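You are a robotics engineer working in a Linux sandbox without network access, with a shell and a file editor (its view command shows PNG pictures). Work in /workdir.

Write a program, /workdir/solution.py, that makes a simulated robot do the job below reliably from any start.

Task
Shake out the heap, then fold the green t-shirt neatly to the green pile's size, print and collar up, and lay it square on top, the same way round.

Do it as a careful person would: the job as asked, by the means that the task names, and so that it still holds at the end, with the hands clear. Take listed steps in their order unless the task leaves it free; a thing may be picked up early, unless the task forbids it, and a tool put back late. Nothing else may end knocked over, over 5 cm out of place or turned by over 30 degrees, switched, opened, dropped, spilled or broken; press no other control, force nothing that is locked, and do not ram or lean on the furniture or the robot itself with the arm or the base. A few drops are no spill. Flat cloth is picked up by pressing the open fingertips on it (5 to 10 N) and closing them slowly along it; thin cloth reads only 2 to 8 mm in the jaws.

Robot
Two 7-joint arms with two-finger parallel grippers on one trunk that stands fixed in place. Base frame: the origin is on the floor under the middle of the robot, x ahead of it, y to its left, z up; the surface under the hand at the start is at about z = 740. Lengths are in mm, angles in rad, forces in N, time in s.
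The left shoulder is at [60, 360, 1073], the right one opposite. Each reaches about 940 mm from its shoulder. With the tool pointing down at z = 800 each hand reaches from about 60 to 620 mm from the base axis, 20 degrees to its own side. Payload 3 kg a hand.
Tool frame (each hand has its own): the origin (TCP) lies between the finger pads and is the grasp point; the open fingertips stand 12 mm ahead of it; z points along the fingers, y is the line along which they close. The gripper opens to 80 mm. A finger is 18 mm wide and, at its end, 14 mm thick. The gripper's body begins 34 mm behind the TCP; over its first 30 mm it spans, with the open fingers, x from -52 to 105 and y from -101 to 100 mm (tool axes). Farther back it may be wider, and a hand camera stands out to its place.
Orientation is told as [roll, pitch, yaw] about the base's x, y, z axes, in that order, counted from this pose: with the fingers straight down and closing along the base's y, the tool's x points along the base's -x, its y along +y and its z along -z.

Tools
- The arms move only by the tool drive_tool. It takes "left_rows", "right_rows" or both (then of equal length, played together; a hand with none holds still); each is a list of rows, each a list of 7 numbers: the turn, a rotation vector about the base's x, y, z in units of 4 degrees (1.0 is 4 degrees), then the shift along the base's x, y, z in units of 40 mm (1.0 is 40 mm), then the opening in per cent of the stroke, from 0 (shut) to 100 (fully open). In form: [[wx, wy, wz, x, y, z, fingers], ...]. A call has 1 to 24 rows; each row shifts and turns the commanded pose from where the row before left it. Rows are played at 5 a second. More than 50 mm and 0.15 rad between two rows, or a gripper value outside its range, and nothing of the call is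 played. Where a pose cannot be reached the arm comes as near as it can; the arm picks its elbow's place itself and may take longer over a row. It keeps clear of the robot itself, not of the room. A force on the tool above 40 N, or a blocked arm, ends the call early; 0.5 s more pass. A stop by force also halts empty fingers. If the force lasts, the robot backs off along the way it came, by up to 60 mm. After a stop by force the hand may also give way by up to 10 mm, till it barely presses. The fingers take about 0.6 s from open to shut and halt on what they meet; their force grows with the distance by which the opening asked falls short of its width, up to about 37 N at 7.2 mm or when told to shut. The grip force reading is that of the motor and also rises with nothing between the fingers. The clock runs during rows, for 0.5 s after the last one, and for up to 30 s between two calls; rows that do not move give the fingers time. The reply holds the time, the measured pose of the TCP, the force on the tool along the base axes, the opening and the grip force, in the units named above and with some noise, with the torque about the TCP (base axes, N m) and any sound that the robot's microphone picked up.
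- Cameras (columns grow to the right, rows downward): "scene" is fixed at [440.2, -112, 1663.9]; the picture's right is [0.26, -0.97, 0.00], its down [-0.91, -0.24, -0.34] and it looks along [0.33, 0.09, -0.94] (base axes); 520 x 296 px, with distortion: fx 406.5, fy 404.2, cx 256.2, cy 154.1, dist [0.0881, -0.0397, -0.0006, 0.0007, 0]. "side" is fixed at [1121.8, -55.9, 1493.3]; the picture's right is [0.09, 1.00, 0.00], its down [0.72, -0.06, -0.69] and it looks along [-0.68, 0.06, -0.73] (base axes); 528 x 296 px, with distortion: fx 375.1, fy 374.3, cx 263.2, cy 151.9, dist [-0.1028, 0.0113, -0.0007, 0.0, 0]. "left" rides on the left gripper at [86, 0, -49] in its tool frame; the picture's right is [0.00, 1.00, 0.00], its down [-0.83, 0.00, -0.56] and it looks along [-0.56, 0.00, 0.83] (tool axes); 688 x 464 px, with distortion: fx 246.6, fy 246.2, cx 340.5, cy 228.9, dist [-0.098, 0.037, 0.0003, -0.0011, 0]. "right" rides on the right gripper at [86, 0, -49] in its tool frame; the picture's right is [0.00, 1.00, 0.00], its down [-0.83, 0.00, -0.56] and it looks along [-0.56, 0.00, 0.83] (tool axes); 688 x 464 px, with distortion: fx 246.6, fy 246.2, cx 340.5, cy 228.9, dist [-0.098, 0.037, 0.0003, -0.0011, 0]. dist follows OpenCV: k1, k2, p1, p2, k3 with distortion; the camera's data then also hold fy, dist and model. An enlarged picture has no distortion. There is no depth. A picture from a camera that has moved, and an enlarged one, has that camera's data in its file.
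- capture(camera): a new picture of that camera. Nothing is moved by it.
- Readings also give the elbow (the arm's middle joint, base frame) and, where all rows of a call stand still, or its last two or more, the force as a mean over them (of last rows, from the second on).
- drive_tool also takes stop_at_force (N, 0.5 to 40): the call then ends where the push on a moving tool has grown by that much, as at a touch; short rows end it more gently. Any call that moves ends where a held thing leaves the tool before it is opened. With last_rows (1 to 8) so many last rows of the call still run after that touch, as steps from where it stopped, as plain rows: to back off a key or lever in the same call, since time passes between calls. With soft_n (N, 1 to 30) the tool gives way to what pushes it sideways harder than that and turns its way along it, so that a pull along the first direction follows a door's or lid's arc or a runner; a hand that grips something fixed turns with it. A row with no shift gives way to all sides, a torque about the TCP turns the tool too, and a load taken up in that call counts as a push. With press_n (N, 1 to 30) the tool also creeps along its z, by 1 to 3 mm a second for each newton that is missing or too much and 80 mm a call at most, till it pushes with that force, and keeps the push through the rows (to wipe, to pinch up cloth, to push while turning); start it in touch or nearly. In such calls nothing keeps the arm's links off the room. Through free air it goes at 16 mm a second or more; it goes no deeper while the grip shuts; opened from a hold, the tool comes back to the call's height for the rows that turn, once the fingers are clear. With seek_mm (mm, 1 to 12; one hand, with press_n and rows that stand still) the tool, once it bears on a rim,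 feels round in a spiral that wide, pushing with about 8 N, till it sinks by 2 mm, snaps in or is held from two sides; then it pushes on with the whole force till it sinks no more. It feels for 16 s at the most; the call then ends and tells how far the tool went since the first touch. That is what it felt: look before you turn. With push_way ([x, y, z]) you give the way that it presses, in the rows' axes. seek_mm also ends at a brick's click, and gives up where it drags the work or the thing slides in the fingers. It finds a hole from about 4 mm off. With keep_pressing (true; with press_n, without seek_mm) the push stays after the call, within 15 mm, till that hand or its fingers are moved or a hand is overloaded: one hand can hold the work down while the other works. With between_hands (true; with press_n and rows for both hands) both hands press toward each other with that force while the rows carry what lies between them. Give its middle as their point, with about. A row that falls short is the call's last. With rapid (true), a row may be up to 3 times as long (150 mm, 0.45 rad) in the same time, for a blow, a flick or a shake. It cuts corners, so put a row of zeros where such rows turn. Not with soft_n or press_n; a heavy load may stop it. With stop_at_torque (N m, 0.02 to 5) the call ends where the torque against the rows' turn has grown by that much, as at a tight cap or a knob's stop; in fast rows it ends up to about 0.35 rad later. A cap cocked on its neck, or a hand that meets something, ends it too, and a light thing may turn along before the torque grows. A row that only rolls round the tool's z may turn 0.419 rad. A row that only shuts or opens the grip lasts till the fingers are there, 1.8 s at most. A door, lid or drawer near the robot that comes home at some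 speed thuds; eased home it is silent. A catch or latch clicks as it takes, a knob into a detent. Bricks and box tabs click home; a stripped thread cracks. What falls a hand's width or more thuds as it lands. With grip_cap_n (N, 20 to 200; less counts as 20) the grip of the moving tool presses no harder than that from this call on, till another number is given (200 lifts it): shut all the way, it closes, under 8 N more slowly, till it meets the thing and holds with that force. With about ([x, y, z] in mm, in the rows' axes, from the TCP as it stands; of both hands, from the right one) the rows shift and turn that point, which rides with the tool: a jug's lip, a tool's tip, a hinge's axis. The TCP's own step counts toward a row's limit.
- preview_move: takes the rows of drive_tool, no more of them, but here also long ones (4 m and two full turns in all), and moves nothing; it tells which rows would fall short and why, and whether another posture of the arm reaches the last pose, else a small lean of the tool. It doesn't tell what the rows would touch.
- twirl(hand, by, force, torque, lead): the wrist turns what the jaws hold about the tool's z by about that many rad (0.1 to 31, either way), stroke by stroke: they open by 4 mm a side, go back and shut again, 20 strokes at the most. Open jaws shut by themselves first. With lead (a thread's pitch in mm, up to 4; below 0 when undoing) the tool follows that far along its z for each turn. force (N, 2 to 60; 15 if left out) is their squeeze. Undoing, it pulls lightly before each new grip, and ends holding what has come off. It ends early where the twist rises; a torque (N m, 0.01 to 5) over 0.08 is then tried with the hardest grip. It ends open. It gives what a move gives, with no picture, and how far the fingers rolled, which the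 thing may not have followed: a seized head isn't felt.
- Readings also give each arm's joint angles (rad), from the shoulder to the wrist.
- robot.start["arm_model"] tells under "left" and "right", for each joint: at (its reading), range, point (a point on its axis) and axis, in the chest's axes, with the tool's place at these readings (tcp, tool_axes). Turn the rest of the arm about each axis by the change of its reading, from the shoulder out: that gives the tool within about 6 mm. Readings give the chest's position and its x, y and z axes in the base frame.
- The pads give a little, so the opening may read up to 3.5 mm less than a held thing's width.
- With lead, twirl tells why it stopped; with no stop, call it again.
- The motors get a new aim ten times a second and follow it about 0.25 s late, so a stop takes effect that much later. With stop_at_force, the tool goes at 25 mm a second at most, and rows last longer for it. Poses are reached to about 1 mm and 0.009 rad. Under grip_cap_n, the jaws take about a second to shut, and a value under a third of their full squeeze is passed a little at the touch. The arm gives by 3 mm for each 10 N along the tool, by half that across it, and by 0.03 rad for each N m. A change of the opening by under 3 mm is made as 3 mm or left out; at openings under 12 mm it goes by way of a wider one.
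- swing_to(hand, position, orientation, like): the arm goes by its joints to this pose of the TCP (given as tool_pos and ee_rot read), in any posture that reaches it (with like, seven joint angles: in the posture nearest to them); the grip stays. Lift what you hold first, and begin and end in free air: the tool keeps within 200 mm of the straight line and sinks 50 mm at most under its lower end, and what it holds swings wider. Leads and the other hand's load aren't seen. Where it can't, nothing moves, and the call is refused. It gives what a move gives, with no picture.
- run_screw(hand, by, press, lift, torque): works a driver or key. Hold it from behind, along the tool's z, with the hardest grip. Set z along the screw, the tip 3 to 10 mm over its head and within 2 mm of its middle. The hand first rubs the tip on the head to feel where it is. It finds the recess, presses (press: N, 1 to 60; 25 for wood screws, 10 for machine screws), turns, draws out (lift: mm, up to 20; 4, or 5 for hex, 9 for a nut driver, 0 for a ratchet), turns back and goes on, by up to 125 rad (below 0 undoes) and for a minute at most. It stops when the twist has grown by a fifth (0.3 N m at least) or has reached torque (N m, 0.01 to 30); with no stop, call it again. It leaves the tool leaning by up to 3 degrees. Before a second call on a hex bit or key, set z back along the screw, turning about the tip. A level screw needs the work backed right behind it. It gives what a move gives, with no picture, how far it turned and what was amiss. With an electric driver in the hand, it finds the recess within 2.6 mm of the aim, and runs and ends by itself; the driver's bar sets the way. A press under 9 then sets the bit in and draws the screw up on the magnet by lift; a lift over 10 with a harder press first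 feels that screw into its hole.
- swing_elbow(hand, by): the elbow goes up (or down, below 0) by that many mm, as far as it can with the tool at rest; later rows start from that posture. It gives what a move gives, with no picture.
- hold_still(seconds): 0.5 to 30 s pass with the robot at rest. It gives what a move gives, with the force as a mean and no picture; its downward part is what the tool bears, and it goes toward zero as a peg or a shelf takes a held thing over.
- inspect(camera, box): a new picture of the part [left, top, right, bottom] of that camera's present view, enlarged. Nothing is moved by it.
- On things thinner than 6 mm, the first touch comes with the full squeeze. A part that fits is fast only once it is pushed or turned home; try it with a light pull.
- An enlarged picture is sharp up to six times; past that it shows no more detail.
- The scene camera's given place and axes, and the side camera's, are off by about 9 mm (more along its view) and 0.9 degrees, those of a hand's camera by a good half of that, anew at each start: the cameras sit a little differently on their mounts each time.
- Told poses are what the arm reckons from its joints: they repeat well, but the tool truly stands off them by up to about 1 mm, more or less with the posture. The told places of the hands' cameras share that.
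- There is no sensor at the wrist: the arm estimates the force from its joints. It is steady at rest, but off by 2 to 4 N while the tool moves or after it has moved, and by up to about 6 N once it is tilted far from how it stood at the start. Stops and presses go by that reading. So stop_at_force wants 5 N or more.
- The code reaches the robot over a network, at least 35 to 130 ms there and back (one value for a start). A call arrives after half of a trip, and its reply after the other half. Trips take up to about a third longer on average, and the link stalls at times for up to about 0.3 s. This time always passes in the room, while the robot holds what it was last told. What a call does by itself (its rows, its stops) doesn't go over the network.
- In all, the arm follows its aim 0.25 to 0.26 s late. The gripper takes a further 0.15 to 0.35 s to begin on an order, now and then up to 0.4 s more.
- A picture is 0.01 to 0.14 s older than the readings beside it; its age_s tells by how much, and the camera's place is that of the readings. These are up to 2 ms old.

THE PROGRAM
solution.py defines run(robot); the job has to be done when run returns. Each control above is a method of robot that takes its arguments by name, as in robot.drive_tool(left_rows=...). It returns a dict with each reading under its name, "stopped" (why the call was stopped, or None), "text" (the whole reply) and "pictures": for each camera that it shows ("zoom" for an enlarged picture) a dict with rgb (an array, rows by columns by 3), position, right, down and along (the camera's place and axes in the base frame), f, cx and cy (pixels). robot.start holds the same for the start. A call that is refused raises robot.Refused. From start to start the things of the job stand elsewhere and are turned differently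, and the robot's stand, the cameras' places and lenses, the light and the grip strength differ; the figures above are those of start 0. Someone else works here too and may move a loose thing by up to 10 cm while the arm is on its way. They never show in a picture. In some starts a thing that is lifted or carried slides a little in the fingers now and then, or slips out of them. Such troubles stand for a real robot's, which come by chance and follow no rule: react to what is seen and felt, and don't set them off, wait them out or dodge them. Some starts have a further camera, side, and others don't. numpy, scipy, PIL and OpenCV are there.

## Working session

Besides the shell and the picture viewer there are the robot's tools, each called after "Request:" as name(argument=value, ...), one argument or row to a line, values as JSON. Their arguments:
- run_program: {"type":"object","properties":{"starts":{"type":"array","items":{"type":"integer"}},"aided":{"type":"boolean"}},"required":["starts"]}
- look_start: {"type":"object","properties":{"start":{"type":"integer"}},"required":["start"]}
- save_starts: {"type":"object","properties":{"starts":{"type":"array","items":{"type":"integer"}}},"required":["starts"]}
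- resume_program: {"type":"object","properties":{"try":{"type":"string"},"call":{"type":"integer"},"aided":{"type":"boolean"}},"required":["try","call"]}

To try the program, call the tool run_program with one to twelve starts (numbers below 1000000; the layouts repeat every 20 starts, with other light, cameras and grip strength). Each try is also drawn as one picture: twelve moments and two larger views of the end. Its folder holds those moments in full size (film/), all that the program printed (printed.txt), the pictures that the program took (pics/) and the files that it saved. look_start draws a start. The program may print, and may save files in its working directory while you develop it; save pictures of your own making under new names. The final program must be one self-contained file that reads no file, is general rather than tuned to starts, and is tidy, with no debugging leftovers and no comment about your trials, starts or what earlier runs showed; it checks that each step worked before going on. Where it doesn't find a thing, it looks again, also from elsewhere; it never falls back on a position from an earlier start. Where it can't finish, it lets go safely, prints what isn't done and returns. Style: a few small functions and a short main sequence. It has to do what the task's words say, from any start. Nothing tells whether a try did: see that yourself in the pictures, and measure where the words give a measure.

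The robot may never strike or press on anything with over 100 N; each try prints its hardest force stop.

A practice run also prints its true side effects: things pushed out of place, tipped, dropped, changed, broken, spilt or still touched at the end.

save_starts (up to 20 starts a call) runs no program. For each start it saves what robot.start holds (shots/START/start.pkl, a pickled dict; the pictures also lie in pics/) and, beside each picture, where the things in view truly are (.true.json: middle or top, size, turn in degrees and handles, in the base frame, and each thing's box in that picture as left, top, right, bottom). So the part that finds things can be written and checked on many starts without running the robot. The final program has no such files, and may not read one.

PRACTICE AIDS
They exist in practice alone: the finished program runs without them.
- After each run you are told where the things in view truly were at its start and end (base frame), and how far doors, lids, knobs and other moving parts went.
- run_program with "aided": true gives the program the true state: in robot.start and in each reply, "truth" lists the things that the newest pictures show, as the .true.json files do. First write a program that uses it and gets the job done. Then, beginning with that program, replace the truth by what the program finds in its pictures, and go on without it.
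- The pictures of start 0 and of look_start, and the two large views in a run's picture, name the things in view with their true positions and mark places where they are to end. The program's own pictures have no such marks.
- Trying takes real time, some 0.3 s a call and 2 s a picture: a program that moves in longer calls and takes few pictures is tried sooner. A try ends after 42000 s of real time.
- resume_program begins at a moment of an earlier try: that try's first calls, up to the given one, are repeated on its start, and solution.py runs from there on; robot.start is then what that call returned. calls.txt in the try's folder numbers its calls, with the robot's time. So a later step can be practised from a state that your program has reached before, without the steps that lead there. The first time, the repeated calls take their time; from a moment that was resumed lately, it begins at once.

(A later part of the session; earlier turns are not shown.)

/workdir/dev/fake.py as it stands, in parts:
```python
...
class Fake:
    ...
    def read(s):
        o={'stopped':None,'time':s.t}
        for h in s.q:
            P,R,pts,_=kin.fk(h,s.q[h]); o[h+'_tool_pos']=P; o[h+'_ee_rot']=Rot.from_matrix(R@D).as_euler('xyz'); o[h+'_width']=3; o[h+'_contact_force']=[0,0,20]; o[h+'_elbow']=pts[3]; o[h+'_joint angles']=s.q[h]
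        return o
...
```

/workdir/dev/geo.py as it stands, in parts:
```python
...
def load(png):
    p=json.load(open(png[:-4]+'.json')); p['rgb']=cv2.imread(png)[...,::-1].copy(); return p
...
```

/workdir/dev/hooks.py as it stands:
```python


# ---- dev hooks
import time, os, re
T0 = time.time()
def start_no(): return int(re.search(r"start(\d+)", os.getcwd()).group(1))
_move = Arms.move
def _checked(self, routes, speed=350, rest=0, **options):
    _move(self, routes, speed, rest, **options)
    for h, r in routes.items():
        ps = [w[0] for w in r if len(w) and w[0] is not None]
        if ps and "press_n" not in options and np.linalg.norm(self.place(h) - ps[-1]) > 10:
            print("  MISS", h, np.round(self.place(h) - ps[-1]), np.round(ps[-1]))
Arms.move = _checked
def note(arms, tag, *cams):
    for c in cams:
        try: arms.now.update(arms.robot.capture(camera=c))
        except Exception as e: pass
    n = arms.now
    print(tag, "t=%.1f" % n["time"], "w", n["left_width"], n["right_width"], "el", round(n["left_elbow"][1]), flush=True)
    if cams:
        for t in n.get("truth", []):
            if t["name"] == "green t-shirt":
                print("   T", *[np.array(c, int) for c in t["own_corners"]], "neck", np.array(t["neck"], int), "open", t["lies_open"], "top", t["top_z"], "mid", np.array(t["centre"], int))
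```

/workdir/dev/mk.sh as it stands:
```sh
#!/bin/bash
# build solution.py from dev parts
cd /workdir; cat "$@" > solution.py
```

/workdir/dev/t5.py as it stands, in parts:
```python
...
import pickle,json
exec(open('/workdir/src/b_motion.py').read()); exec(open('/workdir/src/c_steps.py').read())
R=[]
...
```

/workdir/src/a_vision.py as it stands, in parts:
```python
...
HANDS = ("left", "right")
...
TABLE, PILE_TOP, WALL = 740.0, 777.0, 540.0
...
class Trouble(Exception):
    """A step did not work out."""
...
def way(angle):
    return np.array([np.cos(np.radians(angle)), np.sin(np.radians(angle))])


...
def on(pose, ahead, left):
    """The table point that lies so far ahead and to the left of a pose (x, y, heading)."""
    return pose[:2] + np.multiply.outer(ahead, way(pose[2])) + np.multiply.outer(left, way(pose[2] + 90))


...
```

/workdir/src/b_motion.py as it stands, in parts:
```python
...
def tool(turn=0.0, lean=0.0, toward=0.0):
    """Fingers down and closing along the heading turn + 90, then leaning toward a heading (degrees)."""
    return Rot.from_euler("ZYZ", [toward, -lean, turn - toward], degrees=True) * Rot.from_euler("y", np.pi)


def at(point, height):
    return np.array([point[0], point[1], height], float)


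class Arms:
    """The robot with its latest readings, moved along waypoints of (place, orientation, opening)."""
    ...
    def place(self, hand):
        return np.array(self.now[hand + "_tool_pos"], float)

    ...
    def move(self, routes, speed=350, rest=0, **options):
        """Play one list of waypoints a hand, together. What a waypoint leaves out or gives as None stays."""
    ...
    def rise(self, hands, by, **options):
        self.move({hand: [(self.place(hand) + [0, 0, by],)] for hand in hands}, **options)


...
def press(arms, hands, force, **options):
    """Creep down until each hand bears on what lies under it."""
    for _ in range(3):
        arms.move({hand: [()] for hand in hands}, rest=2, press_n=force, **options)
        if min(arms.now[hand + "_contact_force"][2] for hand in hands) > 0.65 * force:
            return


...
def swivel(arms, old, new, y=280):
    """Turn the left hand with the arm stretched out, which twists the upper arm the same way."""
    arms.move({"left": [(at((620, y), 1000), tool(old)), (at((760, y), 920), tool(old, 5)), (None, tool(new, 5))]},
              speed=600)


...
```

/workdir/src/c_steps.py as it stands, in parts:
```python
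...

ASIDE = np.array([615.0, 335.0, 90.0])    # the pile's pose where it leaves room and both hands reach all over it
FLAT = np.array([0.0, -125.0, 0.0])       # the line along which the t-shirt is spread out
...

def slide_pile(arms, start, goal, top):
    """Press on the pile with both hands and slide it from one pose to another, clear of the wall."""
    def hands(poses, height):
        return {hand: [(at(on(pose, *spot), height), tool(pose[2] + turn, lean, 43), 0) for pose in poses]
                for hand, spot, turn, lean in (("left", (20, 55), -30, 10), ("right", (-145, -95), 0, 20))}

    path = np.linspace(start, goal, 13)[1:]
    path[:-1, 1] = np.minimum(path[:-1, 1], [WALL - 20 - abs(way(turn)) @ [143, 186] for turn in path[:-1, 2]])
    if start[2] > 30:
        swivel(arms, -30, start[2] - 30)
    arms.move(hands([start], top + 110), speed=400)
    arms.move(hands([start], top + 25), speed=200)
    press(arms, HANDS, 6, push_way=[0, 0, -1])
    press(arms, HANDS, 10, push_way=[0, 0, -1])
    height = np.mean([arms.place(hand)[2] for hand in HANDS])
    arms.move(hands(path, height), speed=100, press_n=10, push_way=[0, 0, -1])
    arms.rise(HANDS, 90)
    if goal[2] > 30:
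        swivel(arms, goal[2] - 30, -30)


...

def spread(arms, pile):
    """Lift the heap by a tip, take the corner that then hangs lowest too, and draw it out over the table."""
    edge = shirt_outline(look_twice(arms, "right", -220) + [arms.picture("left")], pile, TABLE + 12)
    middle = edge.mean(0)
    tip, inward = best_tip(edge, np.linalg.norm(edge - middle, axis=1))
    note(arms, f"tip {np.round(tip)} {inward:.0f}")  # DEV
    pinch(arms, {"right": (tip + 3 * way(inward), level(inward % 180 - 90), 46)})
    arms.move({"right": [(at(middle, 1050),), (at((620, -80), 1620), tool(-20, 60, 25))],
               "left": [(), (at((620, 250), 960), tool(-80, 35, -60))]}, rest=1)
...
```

```bash
cd /workdir; diff runs/034_start5/solution.py runs/035_start2/solution.py | cut -c1-160; grep -l "swing_to\|swing_elbow" runs/*/solution.py | head -20 | tr '\n' ' '; cat dev/q5.py dev/t9.py dev/t10.py dev/kin.py dev/fake.py
```

```text
268a269,274
> def swivel(arms, old, new, y=280):
>     """Turn the left hand with the arm stretched out, which twists the upper arm the same way."""
>     arms.move({"left": [(at((620, y), 1000), tool(old)), (at((760, y), 920), tool(old, 5)), (None, tool(new, 5))]},
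>               speed=600)
> 
> 
270,275c276,283
<     """Undo a twist of the left upper arm, which would swing its elbow into the wall: turn low, turn back high."""
<     first, _, third = arms.now["left_joint angles"][:3]
<     if abs(first - third) > 0.3:
<         here, turned = arms.state("left"), tool(np.clip(120 * (third - first), -170, 70))
<         arms.move({"left": [(at((700, 300), 900),), (None, turned), (here[0],), here]}, speed=700)
<         note(arms, f"untwist {first:.2f} {third:.2f} -> {np.round(arms.now['left_joint angles'][:3], 2)}")  # DEV
---
>     """Undo a twist of the left upper arm, which would swing its elbow into the wall later on."""
>     for _ in range(3):
>         (first, _, third), here = arms.now["left_joint angles"][:3], arms.state("left")
>         if abs(first - third) < 0.35:
>             return
>         swivel(arms, -50, np.clip(100 * (third - first), -110, 100) - 50, y=120)
>         arms.move({"left": [(here[0],), here]}, speed=700)
>         note(arms, f"twist {first - third:.2f}")  # DEV
324a333,334
>     if start[2] > 30:
>         swivel(arms, -30, start[2] - 30)
330a341,343
>     arms.rise(HANDS, 90)
>     if goal[2] > 30:
>         swivel(arms, goal[2] - 30, -30)
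442c455
<     return on(glass, np.array([top - 62, fold + 14]), np.array([aside, HALF_WIDTH]))
---
>     return on(glass, fold + np.array([250, 20]), np.array([aside, HALF_WIDTH]))
453c466
<     across = np.r_[on(pile, half - 166, 0), pile[2] - 90]
---
>     across = np.r_[on(pile, half - 160, 0), pile[2] - 90]
459c472
<     carry(arms, across, half, [(-110, 822, 22), (-134, 806, 22)], 90, 20, speed=180)
---
>     carry(arms, across, half, [(-110, 822, 0), (-134, 806, -4)], 90, 15, speed=180)
481c494
<     print(tag, "t=%.1f" % n["time"], "wall=%.0f" % (time.time() - T0), *[f"{h[0]}:{np.round(n[h+'_tool_pos']).astype(int)} w={n[h+'_width']}" for h in HANDS],
---
>     print(tag, "t=%.1f" % n["time"], "w", n["left_width"], n["right_width"], "el", round(n["left_elbow"][1]), flush=True)
485c498,507
<                 print("   T", *[np.array(c, int) for c in t["own_corners"]], "neck", np.array(t["neck"], int), "open", t["lies_open"], "top", t["top_z"])
---
>                 print("   T", *[np.array(c, int) for c in t["own_corners"]], "neck", np.array(t["neck"], int), "open", t["lies_open"], "top", t["top_z"], "mid
> 
> def pat(arms, pile):
>     for side in (-95, 0, 95):
>         spots = {"left": on(pile, 90, side), "right": on(pile, -135, side)}
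>         arms.move({h: [(at(p, 880), in_reach(h, at(p, 800), [tool(45, l, 45) for l in (0, 5, 10, 15, 20, 25, 30)]), 70), (at(p, 822),)] for h, p in spots.item
>         press(arms, HANDS, 6, push_way=[0, 0, -1])
>         z = [round(arms.place(h)[2]) for h in HANDS]
>         arms.rise(HANDS, 80)
>         note(arms, f"pat {z}", "side")
496,497c518,521
<         print(np.round(find_pile(arms, pile, 795))); note(arms, "folded", "side", "scene")
<         move_pile(arms, pile, home, 795)
---
>         print(np.round(find_pile(arms, pile, 805))); note(arms, "folded", "side", "scene")
>         if start_no() % 2: 
>             pat(arms, pile); find_pile(arms, pile, 805)
>         move_pile(arms, pile, home, 800)
runs/031_start0/solution.py runs/031_start1/solution.py runs/031_start2/solution.py runs/031_start3/solution.py runs/032_start0/solution.py runs/032_start1/solution.py runs/032_start18/solution.py 
def say(arms, tag):
    n = arms.now
    print(f"{tag} t={n['time']:.1f}", *[f"{h[0]}{np.round(n[h+'_tool_pos']).astype(int)} el{np.round(n[h+'_elbow']).astype(int)} q{np.round(n[h+'_joint angles'],1)}" for h in HANDS[:1]])
def check_hold(*a): pass
def run(robot):
    arms = Arms(robot); k = start_no()
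    try:
        home = find_pile(arms, np.array([780, 300]))
        pile = move_pile(arms, home, ASIDE); say(arms, "moved")
        if k > 1: move_pile(arms, move_pile(arms, pile, home), ASIDE)
        if k == 1: arms.move({"left": [(at((560, 350), 850), tool(95, 10, 43))]})
        look_twice(arms, "right", -220); say(arms, "look")
        arms.move({"right": [(at((700, -200), 1050),), (at((620, -80), 1620), tool(-20, 60, 25))],
               "left": [(), (at((620, 250), 960), tool(-80, 35, -60))]}, rest=1)
        arms.move({"right": [(at((650, 40), 1510), tool(-20, 55, 30)), (at((650, -390), 1250), tool(-80, 35, 0))],
               "left": [(at((560, 280), 1050), tool(-60)), (at((560, 110), 1050), tool(-40))]}, speed=280)
        arms.move({"left": [(at((640, 0), 900), tool(-90 if k % 2 else -170))]})
        arms.rise(["left"], 100)
        line = np.array([0, -18, 0])
        carry(arms, line, 368, [(600, 1320, 25)], speed=300); say(arms, "diag")
        carry(arms, line, 368, [(480, 1250, 10), (490, 1170, 10)], speed=300); say(arms, "back")
        carry(arms, line, 368, [(800, 920, 20), (920, 900, 32)], speed=300); say(arms, "out")
    except Trouble as e:
        print("TROUBLE", e); say(arms, "end")
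from fake import *
import solution as S, traceback
from solution import *
worst=[0]
def mn(h,P,R,q,n=25):
    q=q.copy(); lo,hi=np.array(kin.M[h]['range']).T
    for _ in range(6):
        p,r,pts,ax=kin.fk(h,q)
        J=np.vstack([np.cross(ax,p-pts).T/1000,ax.T])
        e=np.r_[(P-p)/1000,Rot.from_matrix(R@r.T).as_rotvec()]
        q=np.clip(q+J.T@np.linalg.solve(J@J.T+2e-4*np.eye(6),e),lo,hi)
    p,r,pts,ax=kin.fk(h,q)
    if h=='left': worst[0]=max(worst[0],pts[3][1])
    return q,max(0,np.linalg.norm(P-p)-5),0,pts
kin.ik=mn
def tw(a): q=a.now['left_joint angles']; return round(q[0]-q[2],2)
def note(a,tag,*c):
    print(f"{tag}: el<={worst[0]:.0f} tw={tw(a)}",end=' | '); worst[0]=0
S.note=note
if __name__=='__main__':
  for t in (-1.2,-0.7,0.7,1.4):
    f=Fake(); a=Arms(f); a.move({'left':[(at((590,300),1220),tool(0,-5))]}); f.q['left'][0]+=t/2; f.q['left'][2]-=t/2; a.now=f.read(); look(a,'left',300); print()
  for home in ([836,265,7],[841,276,-17],[820,330,11],[784,341,-7],[738,303,17]):
    home=np.array(home,float); a=Arms(Fake()); look_twice(a,'left',300)
    slide_pile(a,home,ASIDE,777); note(a,'slid'); look_twice(a,'left',300)
    if home[0]==836:
        S.seam_spots=lambda *k: np.array([[610,90],[610,-344.]]); S.end_spots=lambda *k: on(HALVED,np.array([242,12.]),136)
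        fold_in_half(a,ASIDE); fold_onto(a,ASIDE); look_twice(a,'left',300)
    slide_pile(a,ASIDE,home,795); note(a,'back'); look_twice(a,'left',300); note(a,'end'); print('\n')
from t9 import *
for lean,cant,T in ((10,15,90),(10,15,80),(15,15,75),(0,15,90),(0,15,80),(10,20,75),(20,20,70)):
    a=Arms(Fake()); look(a,'right',-150)
    g=tool(12,20,12); p=on(HALVED,np.array([242,12.]),136)
    a.move({'left':[(at(p[0],760),g)],'right':[(at(p[1],760),g)]}); a.rise(HANDS,300)
    across=np.r_[on(ASIDE,115-160,0),0]; print(lean,cant,T,end=': ')
    carry(a,across,115,[(-76,1290,0)],T,20); carry(a,across,115,[(-66,1275,0),(143,1066,20)],T,20); note(a,'rev')
    carry(a,across,115,[(-110,822,lean),(-134,806,lean)],T,cant); note(a,'down'); print(np.round(a.now['left_joint angles'],1),end='')
    let_go(a); a.move({'left':[(at((590,300),1220),tool(0,-5))],'right':[(at((590,-200),1220),tool(0,-5))]}); note(a,'look'); print()
import pickle, numpy as np
from scipy.spatial.transform import Rotation as Rot
from scipy.optimize import least_squares
import sys; sys.path.insert(0,'/workdir/dev')
from base import rpy, frame
S=pickle.load(open('/workdir/shots/0/start.pkl','rb'))
M=S['arm_model']; CH=np.array([0,0,1073.])
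def rod(a,t):
    K=np.array([[0,-a[2],a[1]],[a[2],0,-a[0]],[-a[1],a[0],0]])
    return np.eye(3)+np.sin(t)*K+(1-np.cos(t))*K@K
def fk(h,q):
    m=M[h]; R=np.eye(3); t=CH.copy(); pts=[]; axs=[]
    for a,p,q0,qi in zip(m['axis'],m['point'],m['at'],q):
        a=np.array(a);a=a/np.linalg.norm(a);p=np.array(p)
        pts.append(R@p+t); axs.append(R@a)
        Ri=rod(a,qi-q0)
        t=t+R@(p-Ri@p); R=R@Ri
    return R@np.array(m['tcp'])+t, R@np.array(m['tool_axes']).T, np.array(pts), np.array(axs)
def ik(h,p,R,q0=None,it=60):
    m=M[h]; lo,hi=np.array(m['range']).T
    q=np.array(m['at'] if q0 is None else q0,float)
    for _ in range(it):
        P,Q,pts,ax=fk(h,q)
        e=np.r_[(np.array(p)-P)/300,Rot.from_matrix(R@Q.T).as_rotvec()]
        if np.abs(e).max()<1e-3: break
        J=np.vstack([np.cross(ax,P-pts).T/300,ax.T])
        free=np.ones(7,bool)
        for _ in range(3):
            Jf=J*free
            dq=Jf.T@np.linalg.solve(Jf@Jf.T+1e-3*np.eye(6),e)
            bad=((q<=lo+1e-6)&(dq<0))|((q>=hi-1e-6)&(dq>0))
            if not bad.any(): break
            free&=~bad
        dq*=min(1,0.3/np.abs(dq).max())
        q=np.clip(q+dq,lo,hi)
    P,Q,pts,ax=fk(h,q)
    return q,np.linalg.norm(P-p),np.degrees(Rot.from_matrix(R@Q.T).magnitude()),pts
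def track(h,poses,q0=None,show=True):
    q=np.array(M[h]['at'] if q0 is None else q0)
    for p,R in poses:
        P,Q,_,_=fk(h,q); w=Rot.from_matrix(R@Q.T).as_rotvec(); worst=0; ym=-1e9
        for s in np.linspace(0,1,13)[1:]:
            q,e,a,pts=ik(h,P+(np.array(p)-P)*s,Rot.from_rotvec(w*s).as_matrix()@Q,q,25)
            worst=max(worst,e); ym=max(ym,pts[:,1].max())
        if show: print(h,np.round(p),'err %.0f/%.0f worst %.0f'%(e,a,worst),'q',np.round(q,2),'elbow',np.round(pts[3]),'wrist',np.round(pts[4]),'ymax %.0f'%ym)
    return q
if __name__=='__main__':
    print(fk('left',[0.127, -0.524, 0.019, 2.257, 0.01, 1.405, 0.143])[:1])
    track('left',[([450,300,1200],rpy()),([566.6, 336.4, 1122.6],rpy(-10,51,42))])
    for h,sg in (('left',1),('right',-1)):
        sh=np.array([60,360*sg,0])
        for z,tilt in [(850,90),(850,70),(850,50),(1000,90),(1200,90),(1400,90),(1600,90),(1750,90),(1500,45),(1600,60)]:
            p=np.array([480,-50,z]); d=(p-sh)*[1,1,0]; d=d/np.linalg.norm(d)
            t=np.radians(tilt)
            R=frame(d*np.sin(t)+[0,0,-np.cos(t)],np.cross([0,0,1],d))
            print(z,tilt,end=' '); track(h,[(p,R)])
# kinematic dry run: a stand-in robot that follows rows with the arm model
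import sys; sys.path[:0]=['/workdir/dev','/workdir']
import kin, numpy as np
from scipy.spatial.transform import Rotation as Rot
D=np.diag([-1.,1,-1])
class Fake:
    def __init__(s):
        s.q={h:np.array(kin.M[h]['at']) for h in('left','right')}; s.t=0
        s.c={h:list(kin.fk(h,s.q[h])[:2]) for h in s.q}; s.start=s.read()
    def read(s):
        o={'stopped':None,'time':s.t}
        for h in s.q:
            P,R,pts,_=kin.fk(h,s.q[h]); o[h+'_tool_pos']=P; o[h+'_ee_rot']=Rot.from_matrix(R@D).as_euler('xyz'); o[h+'_width']=3; o[h+'_contact_force']=[0,0,20]; o[h+'_elbow']=pts[3]; o[h+'_joint angles']=s.q[h]
        return o
    def capture(s,camera): return {'pictures':{camera:None}}
    def drive_tool(s,**k):
        for h in s.q:
            if h+'_rows' not in k: continue
            P,R=kin.fk(h,s.q[h])[:2]; worst=(0,0,0); ym=0
            for r in k[h+'_rows']:
                P=P+np.array(r[3:6])*40; R=Rot.from_rotvec(np.array(r[:3])*4,degrees=True).as_matrix()@R
                s.q[h],e,a,pts=kin.ik(h,P,R,s.q[h],25); worst=max(worst,(round(e),round(a),tuple(np.round(P)))) if e>3 or a>3 else worst
            if worst[0] or worst[1]: print('   short',h,worst,np.round(s.q[h],2))
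            n=len(k[h+'_rows'])
        s.t+=n/5+.5
        return s.read()
```

```bash
cd /workdir; grep -n -B3 -A6 "swing_to\|swing_elbow" runs/031_start0/solution.py | cut -c1-170; grep -n -B6 -A6 "swing_to\|swing_elbow" runs/032_start0/solution.py | cut -c1-170; for r in 031_start0 031_start1 032_start0 032_start1; do echo == $r; cut -c1-260 runs/$r/printed.txt | head -14; done
```

```text
478-def run(robot):
479-    arms = Arms(robot); k = start_no()
480-    def reset():
481:        if k == 1: arms.now.update(robot.swing_elbow(hand="left", by=100))
482:        if k == 2: arms.now.update(robot.swing_to(hand="left", position=arms.place("left").tolist(), orientation=list(arms.now["left_ee_rot"]), like=list(robot.start[
483-        say(arms, "reset")
484-    try:
485-        say(arms, "start")
486-        home = find_pile(arms, np.array([780, 300])); say(arms, "found")
487-        if k != 3: pile = move_pile(arms, home, ASIDE); say(arms, "moved")
488-        look_twice(arms, "right", -220); reset()
262-    sides = {"left": max(y + 380, 220), "right": min(y - 380, -220), hand: y}
263-    high = {each: [(at((590, sides[each]), 1220), tool(0, -5), 80)] for each in HANDS}
264-    arms.move(high, speed=600)
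265-    first, _, third = arms.now["left_joint angles"][:3]
266-    if abs(first - third) > 0.3:   # a twisted upper arm would swing the elbow into the wall later on
267-        arms.move({"left": [(at((850, 350), 950), tool(0, 20))]}, speed=500)
268:        arms.now.update(arms.robot.swing_elbow(hand="left", by=100))
269-        note(arms, f"untwist {first:.2f} {third:.2f} -> {np.round(arms.now['left_joint angles'][:3], 2)}")  # DEV
270-        arms.move(high, speed=500)
271-    return arms.picture(hand)
272-
273-
274-def look_twice(arms, hand, y):
== 031_start0
start t=0.0 l[ 600  252 1029] el[ 157  342 1384] q[ 0.1  0.1  0.1  2.1 -0.   1.   0.2]
found t=7.6 l[ 590  300 1220] el[ 132  352 1391] q[ 0.1 -0.   0.   1.7  0.   1.6  0.1]
pile [627. 344.  87.]
moved t=30.8 l[ 589  300 1220] el[ 131  359 1392] q[ 0.7 -0.  -0.6  1.7 -0.   1.5  0.1]
reset t=38.2 l[ 590  222 1220] el[ 145  336 1387] q[ 0.7  0.  -0.5  1.6  0.   1.6  0.2]
hang t=42.4 l[619 247 960] el[ 178  310 1373] q[ 0.8  0.2 -0.7  2.3  1.2  0.6 -2.2]
drag t=46.0 l[ 560  110 1050] el[ 146  307 1384] q[ 1.   0.1 -0.5  2.1  0.   1.  -0.3]
pinch t=47.8 l[640   1 900] el[ 246  194 1284] q[ 0.8  0.6 -0.3  1.7  0.2  0.9 -1.2]
reset t=48.8 l[ 640    0 1000] el[ 224  212 1314] q[ 0.9  0.5 -0.4  1.6  0.2  1.1 -1.1]
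diag t=51.2 l[ 600  351 1319] el[  55  427 1393] q[ 0.7 -0.4 -0.6  1.9 -0.3  1.1 -1.4]
TROUBLE stopped in row 2 (left hand): the arm was blocked; the commanded pose is now the measured one
end t=52.1 l[ 589  348 1313] el[  49  430 1392] q[ 0.7 -0.4 -0.6  1.9 -0.3  1.2 -1.3]
== 031_start1
start t=0.0 l[ 647  197 1039] el[ 203  326 1365] q[ 0.2  0.2  0.1  1.9 -0.   1.1  0.3]
found t=5.8 l[ 590  300 1220] el[ 129  352 1392] q[ 0.1 -0.   0.   1.7  0.   1.5  0.1]
pile [623. 338.  89.]
moved t=29.1 l[ 590  299 1221] el[ 132  360 1392] q[ 0.8 -0.  -0.7  1.7 -0.   1.5  0.1]
reset t=36.0 l[ 590  220 1220] el[ 145  334 1387] q[ 0.9  0.  -0.6  1.6  0.   1.6  0.2]
hang t=39.4 l[619 250 960] el[ 177  302 1372] q[ 0.9  0.2 -0.8  2.3  1.2  0.7 -2.2]
drag t=43.7 l[ 561  110 1050] el[ 145  305 1384] q[ 1.1  0.1 -0.6  2.1  0.   1.  -0.3]
pinch t=45.6 l[639   0 900] el[ 241  185 1281] q[ 0.9  0.6 -0.4  1.7  0.3  0.9 -1.2]
reset t=48.5 l[ 639   -1 1000] el[ 234  228 1315] q[ 0.7  0.5 -0.2  1.6  0.1  1.1 -1.1]
diag t=50.9 l[ 600  350 1320] el[  50  403 1397] q[ 0.5 -0.3 -0.4  1.9 -0.2  1.1 -1.4]
TROUBLE stopped in row 5 (left hand): the arm was blocked; the commanded pose is now the measured one
end t=53.2 l[ 487  349 1239] el[ -25  420 1383] q[ 0.4 -0.6 -0.3  2.2 -0.2  1.3 -1.4]
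== 032_start0
untwist 0.62 -0.50 -> [ 0.24  0.74 -0.29] t=29.4 wall=31 l:[850 350 950] w=79.7 r:[ 589 -219 1221] w=79.9 el 318
pile [624. 340.  90.]
moved t=35.9 l[ 589  299 1220] el[ 130  355 1392] q[ 0.4 -0.  -0.2  1.7  0.   1.5  0.1]
untwist 0.41 -0.17 -> [ 0.22  0.74 -0.26] t=40.9 wall=40 l:[849 349 949] w=79.7 r:[ 589 -220 1220] w=79.9 el 322
look t=47.6 l[ 590  220 1220] el[ 145  337 1387] q[ 0.5  0.  -0.3  1.6  0.   1.6  0.2]
diag t=61.0 l[ 600  350 1320] el[  48  374 1399] q[ 0.2 -0.3 -0.1  1.9 -0.1  1.1 -1.5]
back t=62.7 l[ 490  350 1170] el[ -22  387 1388] q[ 0.2 -0.5 -0.1  2.4 -0.1  1.1 -1.5]
out t=66.0 l[920 350 901] el[ 370  341 1173] q[ 0.1  1.  -0.1  1.2  0.2  0.4 -1.6]
== 032_start1
untwist 0.72 -0.60 -> [ 0.29  0.76 -0.36] t=28.1 wall=34 l:[850 350 951] w=80.0 r:[ 590 -220 1220] w=80.0 el 309
pile [623. 340.  89.]
moved t=34.5 l[ 590  300 1220] el[ 129  356 1392] q[ 0.4 -0.  -0.3  1.7 -0.   1.5  0.1]
untwist 0.39 -0.14 -> [ 0.18  0.73 -0.21] t=41.4 wall=43 l:[850 349 950] w=80.0 r:[ 590 -220 1220] w=80.0 el 329
look t=47.8 l[ 590  220 1220] el[ 145  337 1388] q[ 0.4  0.  -0.2  1.6  0.   1.6  0.2]
diag t=59.8 l[ 600  350 1320] el[  48  390 1398] q[ 0.4 -0.3 -0.3  1.9 -0.1  1.1 -1.5]
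back t=61.5 l[ 491  350 1170] el[ -21  410 1385] q[ 0.3 -0.5 -0.3  2.4 -0.2  1.1 -1.4]
out t=65.1 l[921 351 901] el[ 370  330 1170] q[ 0.2  1.  -0.2  1.1  0.3  0.5 -1.7]
```

```bash
cd /workdir; for r in 031_start2 ; do echo == $r; cut -c1-260 runs/$r/printed.txt | head -14; done; for r in runs/034_start*; do echo $r; grep -E "^(halved t|ends|over|reverse|down|untwist|folded)" $r/printed.txt | cut -c1-150 | tail -8; done; python3 -c "
import pickle,numpy as np
S=pickle.load(open('shots/0/start.pkl','rb'));m=S['arm_model']['left']
for k in m: print(k,np.round(m[k],2).tolist())"
```

```text
== 031_start2
start t=0.0 l[ 561  265 1090] el[ 101  349 1397] q[ 0.1 -0.1  0.1  2.2  0.   1.1  0.2]
found t=6.1 l[ 590  300 1220] el[ 132  352 1392] q[ 0.1 -0.   0.   1.7  0.   1.6  0.1]
pile [630. 341.  87.]
moved t=27.6 l[ 589  299 1221] el[ 132  356 1391] q[ 0.5 -0.  -0.4  1.7 -0.   1.6  0.1]
reset t=37.2 l[ 591  221 1220] el[ 145  337 1388] q[ 0.6  0.  -0.3  1.7  0.   1.6  0.2]
hang t=40.6 l[621 250 960] el[ 181  327 1375] q[ 0.5  0.1 -0.4  2.3  1.1  0.6 -2.1]
drag t=44.9 l[ 560  109 1049] el[ 148  312 1384] q[ 0.7  0.1 -0.2  2.1  0.   1.  -0.2]
pinch t=46.8 l[640   0 900] el[ 263  220 1287] q[ 0.6  0.6 -0.1  1.7  0.1  0.9 -1.1]
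reset t=50.3 l[ 640    1 1000] el[ 308  338 1284] q[-0.2  0.7  1.   1.6 -0.6  1.2 -0.7]
diag t=53.5 l[ 600  350 1320] el[  54  277 1389] q[-0.8 -0.4  0.7  1.9  0.3  1.1 -1.8]
back t=55.2 l[ 490  350 1170] el[ -11  232 1365] q[-0.7 -0.7  0.6  2.4  0.4  1.2 -1.9]
TROUBLE stopped in row 7 (left hand): the arm was blocked; the commanded pose is now the measured one
end t=57.0 l[ 682  349 1020] el[ 189  410 1369] q[-0.9  0.2  0.9  2.1 -0.3  0.6 -1.3]
runs/034_start0
untwist 0.61 -0.48 -> [ 0.12 -0.03 -0.01] t=29.1 wall=32 l:[ 590  300 1221] w=79.7 r:[ 590 -220 1221] w=79.9 el 352
untwist 0.65 -0.40 -> [0.22 0.01 0.03] t=85.8 wall=603 l:[ 590  220 1220] w=79.9 r:[ 590 -200 1220] w=79.9 el 339
untwist 0.42 -0.23 -> [ 0.16 -0.01  0.03] t=115.2 wall=871 l:[ 590  256 1221] w=79.9 r:[ 591 -125 1220] w=79.7 el 345
halved t=152.1 wall=1170 l:[ 590  230 1220] w=79.9 r:[ 590 -151 1220] w=79.9 el 341
ends t=163.0 wall=1309 l:[798 -45 759] w=4.6 r:[543 -83 758] w=8.1 el 197
over t=169.4 wall=1424 l:[ 555  436 1290] w=4.3 r:[ 548  179 1290] w=7.0 el 355
reverse t=172.0 wall=1465 l:[ 774  427 1066] w=4.3 r:[ 765  172 1065] w=6.8 el 372
down t=175.2 wall=1510 l:[497 439 807] w=4.3 r:[489 180 807] w=7.0 el 246
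runs/034_start11
untwist 0.83 -0.71 -> [ 0.14 -0.03 -0.04] t=33.4 wall=38 l:[ 590  302 1220] w=80.0 r:[ 590 -220 1220] w=79.6 el 353
untwist 0.73 -0.49 -> [0.19 0.02 0.06] t=89.2 wall=573 l:[ 591  220 1219] w=80.0 r:[ 591 -200 1220] w=79.6 el 339
untwist 0.42 -0.23 -> [ 0.15 -0.01  0.04] t=115.1 wall=768 l:[ 590  256 1219] w=80.0 r:[ 590 -125 1220] w=80.0 el 345
halved t=150.1 wall=1059 l:[ 590  230 1220] w=80.0 r:[ 590 -150 1220] w=80.0 el 341
ends t=160.8 wall=1179 l:[791 -36 759] w=5.0 r:[539 -85 758] w=6.8 el 199
over t=166.7 wall=1278 l:[ 545  426 1290] w=4.8 r:[ 545  170 1290] w=6.2 el 370
reverse t=169.3 wall=1327 l:[ 763  427 1067] w=4.8 r:[ 764  171 1067] w=6.0 el 352
down t=172.4 wall=1389 l:[488 428 806] w=4.8 r:[486 170 806] w=6.4 el 233
runs/034_start4
untwist 0.84 -0.72 -> [ 0.16 -0.03 -0.05] t=32.8 wall=37 l:[ 590  301 1220] w=80.1 r:[ 590 -220 1221] w=79.9 el 352
untwist 0.74 -0.50 -> [0.2  0.02 0.04] t=88.1 wall=577 l:[ 590  220 1220] w=80.1 r:[ 590 -200 1220] w=80.1 el 338
untwist 0.45 -0.26 -> [ 0.16 -0.01  0.03] t=116.2 wall=788 l:[ 590  255 1221] w=80.1 r:[ 591 -126 1220] w=79.9 el 345
halved t=152.2 wall=1090 l:[ 591  230 1220] w=80.1 r:[ 590 -150 1220] w=80.1 el 341
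ends t=163.1 wall=1214 l:[792 -39 759] w=6.0 r:[535 -92 758] w=7.1 el 197
over t=169.0 wall=1314 l:[ 548  431 1290] w=4.4 r:[ 545  170 1290] w=6.3 el 373
reverse t=172.3 wall=1364 l:[ 767  429 1065] w=4.4 r:[ 763  168 1065] w=5.3 el 348
down t=175.4 wall=1427 l:[489 433 807] w=4.4 r:[488 171 808] w=5.4 el 238
runs/034_start5
untwist 0.72 -0.60 -> [ 0.1  -0.03  0.01] t=31.6 wall=35 l:[ 590  300 1220] w=79.9 r:[ 590 -220 1221] w=79.9 el 352
untwist 0.48 -0.23 -> [0.2  0.02 0.05] t=84.6 wall=558 l:[ 590  221 1221] w=79.9 r:[ 590 -200 1220] w=79.9 el 339
untwist 0.44 -0.25 -> [ 0.15 -0.    0.04] t=112.3 wall=796 l:[ 591  255 1221] w=79.5 r:[ 591 -126 1221] w=79.9 el 345
halved t=145.2 wall=1050 l:[ 590  230 1219] w=79.9 r:[ 590 -150 1220] w=79.9 el 341
ends t=152.7 wall=1118 l:[803 -42 758] w=4.6 r:[539 -88 758] w=2.3 el 198
over t=158.9 wall=1222 l:[ 548  443 1290] w=4.6 r:[ 543  174 1290] w=2.3 el 374
reverse t=161.6 wall=1270 l:[ 767  438 1067] w=4.6 r:[ 760  170 1066] w=2.3 el 351
down t=164.7 wall=1332 l:[490 444 805] w=4.6 r:[485 176 806] w=2.3 el 245
at [0.11, 0.05, 0.08, 2.12, -0.01, 0.97, 0.2]
range [[-2.86, 2.86], [-1.73, 1.73], [-2.86, 2.86], [0.1, 3.04], [-2.86, 2.86], [-0.58, 3.12], [-3.65, 2.08]]
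point [[60.0, 360.0, 0.0], [60.0, 360.0, 0.0], [76.7, 358.1, 315.6], [157.5, 341.8, 311.2], [513.9, 269.3, 163.1], [513.9, 269.3, 163.1], [600.2, 251.6, 56.0]]
axis [[0.0, 0.0, -1.0], [0.11, 0.99, 0.0], [-0.05, 0.01, -1.0], [0.2, 0.98, -0.0], [-0.81, 0.17, 0.56], [0.2, 0.98, 0.0], [-0.0, -0.0, 1.0]]Traceback (most recent call last):
  File "<string>", line 4, in <module>
    for k in m: print(k,np.round(m[k],2).tolist())
                        ~~~~~~~~^^^^^^^^
    return _wrapfunc(a, 'round', decimals=decimals, out=out)
    return _wrapit(obj, method, *args, **kwds)
    result = getattr(arr, method)(*args, **kwds)
numpy._core._exceptions._UFuncOutputCastingError: Cannot cast ufunc 'multiply' output from dtype('float64') to dtype('bool') with casting rule 'same_kind'
```

```bash
cd /workdir; cp -r src src_035; python3 - <<'E'
import re
s=open('src/c_steps.py').read()
a=s.index('def slide_pile'); b=s.index('def spread')
new='''def course(start, goal):
    """Poses of the pile on its way to a goal, clear of the wall."""
    path = np.linspace(start, goal, 13)[1:]
    path[:-1, 1] = np.minimum(path[:-1, 1], [WALL - 25 - abs(way(turn)) @ [143, 186] for turn in path[:-1, 2]])
    return path


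def slide_pile(arms, start, goal):
    """Press on the bare pile with both hands and slide it from one pose to another."""
    def hands(poses, height):
        return {hand: [(at(on(pose, *spot), height), tool(pose[2] + turn, lean, 43), 0) for pose in poses]
                for hand, spot, turn, lean in (("left", (20, 45), -30, 10), ("right", (-145, -95), 0, 20))}

    if start[2] > 30:
        swivel(arms, -30, start[2] - 30)
    arms.move(hands([start], PILE_TOP + 110), speed=400)
    arms.move(hands([start], PILE_TOP + 25), speed=200)
    press(arms, HANDS, 6, push_way=[0, 0, -1])
    press(arms, HANDS, 10, push_way=[0, 0, -1])
    height = np.mean([arms.place(hand)[2] for hand in HANDS])
    arms.move(hands(course(start, goal), height), speed=100, press_n=10, push_way=[0, 0, -1])
    arms.rise(HANDS, 90)
    swivel(arms, goal[2] - 30, -30)


def move_pile(arms, pile):
    """Slide the pile until it is seen at its place for the work; returns its pose."""
    for _ in range(4):
        try:
            slide_pile(arms, pile, ASIDE - [8, 4, 0])
        except Trouble as trouble:
            print("Sliding the pile:", trouble)
        arms.rise(HANDS, 90)
        pile = find_pile(arms, ASIDE)
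        print("pile", np.round(pile))  # DEV
        if np.all(abs(pile - ASIDE) < [15, 15, 5]):
            return pile
    raise Trouble("the pile does not slide to its place")


def turn_pile(arms, start, goal):
    """Take the loaded pile between both hands by its near corners and turn it."""
    def hands(poses, gap, height=TABLE + 21):
        return {hand: [(at(on(pose, -158, side * (156 + gap)), height), tool(pose[2] + turn, lean, pose[2] + turn), 0)
                       for pose in poses] for hand, side, turn, lean in (("left", 1, -90, 15), ("right", -1, 0, 18))}

    arms.move(hands([start], 22, TABLE + 170), speed=300)
    arms.move(hands([start], 22), speed=120)
    arms.move(hands([start], 4), speed=60)
    note(arms, "beside")  # DEV
    arms.move({hand: [()] for hand in HANDS}, rest=5, press_n=8, between_hands=True)
    note(arms, "squeezed")  # DEV
    gap = np.linalg.norm(arms.place("left") - arms.place("right")) / 2 - 156
    arms.move(hands(course(start, goal), gap), speed=80, press_n=8, between_hands=True)
    note(arms, "turned")  # DEV
    arms.move(hands([goal], 22), speed=100)
    arms.rise(HANDS, 150)


def push_pile(arms, start, goal):
    """Push the loaded pile ahead with the open fingers against its near edge."""
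    def hand(poses, gap, height=TABLE + 21):
        return {"left": [(at(on(pose, -198 - gap, 40), height), tool(pose[2], 15, pose[2]), 80) for pose in poses]}

    arms.move(hand([start], 25, TABLE + 170), speed=300)
    arms.move(hand([start], 25), speed=120)
    arms.move(hand([start, *course(start, goal)], 0), speed=80)
    note(arms, "pushed")  # DEV
    arms.move(hand([goal], 30), speed=100)
    arms.rise(["left"], 150)


def return_pile(arms, pile, home, top):
    """Turn the pile back and push it to where it stood."""
    goal = home + [0, 0, 12]
    turned = np.r_[goal[:2] - (goal[0] - 620) * np.array([1, np.tan(np.radians(goal[2] + 28) / 2)]), 28]
    print("plan", np.round(turned), np.round(goal))  # DEV
    turn_pile(arms, pile, turned)
    pile = find_pile(arms, turned, top)
    print("pile", np.round(pile))  # DEV
    push_pile(arms, pile, goal)
    pile = find_pile(arms, goal, top)
    print("pile", np.round(pile), "off", np.round(pile - home))  # DEV


'''
s=s[:a]+new+s[b:]
s=s.replace('ASIDE = np.array([615.0, 335.0, 90.0]) ','ASIDE = np.array([582.0, 324.0, 83.0]) ')
open('src/c_steps.py','w').write(s)
E
cat > dev/q7.py <<'E'

_note = note
def note(arms, tag, *c):
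    n = arms.now
    print(tag, *[f"{h[0]}{np.round(n[h+'_tool_pos']).astype(int)} F{np.round(n[h+'_contact_force']).astype(int)}" for h in HANDS], "el", round(n["left_elbow"][1]), "tw %.2f" % (n["left_joint angles"][0] - n["left_joint angles"][2]))
_find = find_pile
def find_pile(arms, *a):
    r = _find(arms, *a)
    print("  true", *[(int(t["centre"][0]), int(t["centre"][1]), int(t["yaw"] + 90)) for t in arms.now["truth"] if t["name"].startswith("folded")])
    return r
def run(robot):
    arms = Arms(robot)
    try:
        home = find_pile(arms, np.array([780, 300]))
        pile = move_pile(arms, home)
        return_pile(arms, pile, home, PILE_TOP)
    except Trouble as e:
        print("TROUBLE", e); note(arms, "end")
E
bash dev/mk.sh src/a_vision.py src/b_motion.py src/c_steps.py dev/hooks.py dev/q7.py; python3 -c "import solution"
```

```text
(no output)
```

Request:
run_program(
  starts=[18,11,19],
  aided=true,
)

```text
start 18: the program ran to its end; ended at 52 s after 30 calls; force stops 0; side effects: staff pile was pushed out of place; picture: runs/036_start18/film.png
truly, at the start (base frame, mm): green t-shirt middle [698.0, -233.0, 784.0], its own corners (two of the hem, then the upper outer ends) [[792.0, -225.0, 743.0], [688.0, -251.0, 742.0], [779.0, -108.0, 752.0], [767.0, -292.0, 741.0]], the middle of its top edge [589.0, -201.0, 744.0], 12% lying open; folded green t-shirt middle [784.0, 341.0, 769.0], turned -97.0 degrees; folded green t-shirt middle [787.0, 329.0, 749.0], turned -100.0 degrees
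truly, at the end (base frame, mm): green t-shirt middle [698.0, -233.0, 784.0], its own corners (two of the hem, then the upper outer ends) [[792.0, -225.0, 743.0], [688.0, -251.0, 742.0], [779.0, -108.0, 752.0], [767.0, -292.0, 741.0]], the middle of its top edge [589.0, -201.0, 744.0], 12% lying open; folded green t-shirt middle [621.0, 290.0, 769.0], turned -65.0 degrees; folded green t-shirt middle [622.0, 274.0, 749.0], turned -66.0 degrees
  true
twist 0.76 l[ 590  300 1221] F[0 0 2] r[ 590 -219 1221] F[-1 -2 -2] el 351 tw -0.08
  true
pile [583. 323.  81.]
plan [620. 291.  28.] [787. 342.   6.]
beside l[401 192 761] F[-2  1  2] r[717 143 761] F[ 0  1 -1] el 204 tw -4.59
squeezed l[410 191 761] F[-8  2  4] r[709 143 762] F[ 4 -3  1] el 209 tw -4.65
turned l[413 351 762] F[-6  3  2] r[550  82 761] F[ 5 -5  0] el 335 tw -5.34
  MISS left [  9. -15.   1.] [397. 374. 761.]
TROUBLE stopped in row 3 (left hand): the arm was blocked; the commanded pose is now the measured one
end l[407 352 824] F[-1  0  1] r[563  64 827] F[-3  0  0] el 340 tw -5.10

start 11: the program ran to its end; ended at 82 s after 44 calls; force stops 1, the hardest at 40 N; side effects: staff pile was pushed out of place; picture: runs/036_start11/film.png
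truly, at the start (base frame, mm): green t-shirt middle [682.0, -187.0, 784.0], its own corners (two of the hem, then the upper outer ends) [[588.0, -195.0, 743.0], [692.0, -169.0, 742.0], [601.0, -313.0, 752.0], [613.0, -128.0, 741.0]], the middle of its top edge [791.0, -219.0, 744.0], 12% lying open; folded green t-shirt middle [781.0, 270.0, 769.0], turned -109.0 degrees; folded green t-shirt middle [780.0, 271.0, 749.0], turned -112.0 degrees
truly, at the end (base frame, mm): green t-shirt middle [682.0, -187.0, 784.0], its own corners (two of the hem, then the upper outer ends) [[588.0, -195.0, 743.0], [692.0, -169.0, 742.0], [601.0, -313.0, 752.0], [613.0, -128.0, 741.0]], the middle of its top edge [791.0, -219.0, 744.0], 12% lying open; folded green t-shirt middle [678.0, 247.0, 749.0], turned -72.0 degrees; folded green t-shirt middle [672.0, 254.0, 769.0], turned -73.0 degrees
  true
twist 0.91 l[ 590  301 1221] F[-2  0  0] r[ 590 -220 1221] F[ 2 -1  0] el 352 tw -0.02
  true
pile [579. 320.  83.]
plan [620. 238.  28.] [783. 270.  -6.]
  MISS right [-2. -2. 11.] [735. 141. 761.]
beside l[400 184 762] F[-2  2  1] r[718 143 761] F[ 1  0 -1] el 81 tw -3.33
squeezed l[407 183 762] F[-1  2  0] r[710 144 762] F[ 2 -1  0] el 79 tw -3.35
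turned l[415 298 762] F[-8  7  5] r[546  27 760] F[ 5 -7  1] el 59 tw -3.37
twist -2.93 l[ 591  238 1219] F[1 1 0] r[ 590 -219 1220] F[ 1 -1 -1] el 152 tw -2.95
twist -2.95 l[ 590  238 1219] F[-1 -1  0] r[ 590 -220 1220] F[1 0 0] el 179 tw -2.96
twist -2.96 l[ 590  239 1219] F[-1  1  0] r[ 590 -219 1220] F[ 0 -1 -1] el 210 tw -2.96
  true
pile [627. 241.  27.]
TROUBLE stopped in row 7 (left hand): the force on the tool passed its limit at 40 N (the readings are from after the stop); the commanded pose is now the measured one
end l[475 233 764] F[-2 -1  1] r[ 590 -219 1220] F[ 1  0 -1] el 44 tw -3.32

start 19: the program ran to its end; ended at 103 s after 56 calls; force stops 0; side effects: none; picture: runs/036_start19/film.png
truly, at the start (base frame, mm): green t-shirt middle [698.0, -233.0, 784.0], its own corners (two of the hem, then the upper outer ends) [[792.0, -225.0, 743.0], [688.0, -251.0, 742.0], [779.0, -108.0, 752.0], [767.0, -292.0, 741.0]], the middle of its top edge [589.0, -201.0, 744.0], 12% lying open; folded green t-shirt middle [710.0, 288.0, 769.0], turned -89.0 degrees; folded green t-shirt middle [716.0, 281.0, 749.0], turned -92.0 degrees
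truly, at the end (base frame, mm): green t-shirt middle [698.0, -233.0, 784.0], its own corners (two of the hem, then the upper outer ends) [[792.0, -225.0, 743.0], [688.0, -251.0, 742.0], [779.0, -108.0, 752.0], [767.0, -292.0, 741.0]], the middle of its top edge [589.0, -201.0, 744.0], 12% lying open
  true
twist 0.58 l[ 590  299 1220] F[1 0 1] r[ 589 -219 1220] F[0 1 1] el 351 tw -0.08
  true
pile [583. 320.  82.]
plan [620. 255.  28.] [714. 290.  14.]
  MISS right [-1. -1. 22.] [738. 139. 761.]
beside l[403 185 761] F[-1 -2  2] r[720 142 761] F[-1  0  2] el 79 tw -3.33
squeezed l[411 185 762] F[-8  1  3] r[711 143 761] F[6 2 4] el 77 tw -3.34
turned l[415 314 761] F[-5  7  2] r[548  46 761] F[ 5 -8  2] el 58 tw -3.40
twist -2.94 l[ 590  255 1220] F[0 0 0] r[ 589 -220 1220] F[1 1 1] el 149 tw -2.95
twist -2.95 l[ 591  255 1220] F[ 0 -1  0] r[ 589 -220 1220] F[0 1 0] el 176 tw -2.95
twist -2.95 l[ 591  255 1220] F[ 0 -1  2] r[ 589 -220 1220] F[1 2 0] el 207 tw -2.94
  true
pile [629. 255.  25.]
pushed l[510 281 768] F[-11  -9  19] r[ 589 -220 1220] F[ 1  0 -1] el 42 tw -3.43
twist -2.97 l[ 591  291 1219] F[0 0 0] r[ 591 -221 1219] F[1 0 2] el 202 tw -2.96
twist -2.96 l[ 591  291 1219] F[ 1  0 -2] r[ 590 -221 1219] F[0 2 0] el 233 tw -2.93
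twist -2.93 l[ 591  290 1220] F[0 0 2] r[ 590 -221 1220] F[-1  1  1] el 259 tw -2.90
  true
pile [714. 287.  15.] off [ 0. -3. 13.]
```

```bash
cd /workdir; python3 - <<'E'
s=open('src/c_steps.py').read()
s=s.replace('(("left", 1, -90, 15), ("right", -1, 0, 18))','(("left", 1, -90, LL), ("right", -1, 0, 20))')
s=s.replace('''    arms.move(hands([start], 22, TABLE + 170), speed=300)
    arms.move(hands([start], 22), speed=120)
    arms.move(hands([start], 4), speed=60)
''','''    arms.move(hands([start], 14, TABLE + 130), speed=300)
    note(arms, "above")  # DEV
    arms.move(hands([start], 14), speed=120)
    arms.move(hands([start], 0), speed=60)
''')
s=s.replace('''    arms.move(hands([goal], 22), speed=100)
    arms.rise(HANDS, 150)''','''    arms.move(hands([goal], 10), speed=100)
    arms.rise(HANDS, 100)
    note(arms, "risen")  # DEV''')
s=s.replace('''    arms.move(hand([start], 25, TABLE + 170), speed=300)
    arms.move(hand([start], 25), speed=120)''','''    arms.move(hand([start], 18, TABLE + 130), speed=300)
    note(arms, "above")  # DEV
    arms.move(hand([start], 18), speed=120)''')
s=s.replace('tool(pose[2], 15, pose[2]), 80)','tool(pose[2], LL, pose[2]), 80)')
s=s.replace('ASIDE = np.array([582.0, 324.0, 83.0]) ','ASIDE = np.array([590.0, 319.0, 80.0]) ')
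s=s.replace("(goal[0] - 620)","(goal[0] - 660)")
open('src/c_steps.py','w').write(s)
s=open('dev/q7.py').read()
s=s.replace('    arms = Arms(robot)\n','    global LL\n    arms = Arms(robot); LL = {18: 0, 11: 8, 19: 0}[start_no()]\n')
s=s.replace('''"el", round(n["left_elbow"][1]), "tw %.2f" % (n["left_joint angles"][0] - n["left_joint angles"][2]))''','''"el", np.round(n["left_elbow"]).astype(int), np.round(n["left_joint angles"], 1))''')
s=s.replace('''    print("  true", *[(int(t["centre"][0]), int(t["centre"][1]), int(t["yaw"] + 90)) for t in arms.now["truth"] if t["name"].startswith("folded")])\n''','')
open('dev/q7.py','w').write(s)
E
bash dev/mk.sh src/a_vision.py src/b_motion.py src/c_steps.py dev/hooks.py dev/q7.py; python3 -c "import solution"
```

```text
(no output)
```

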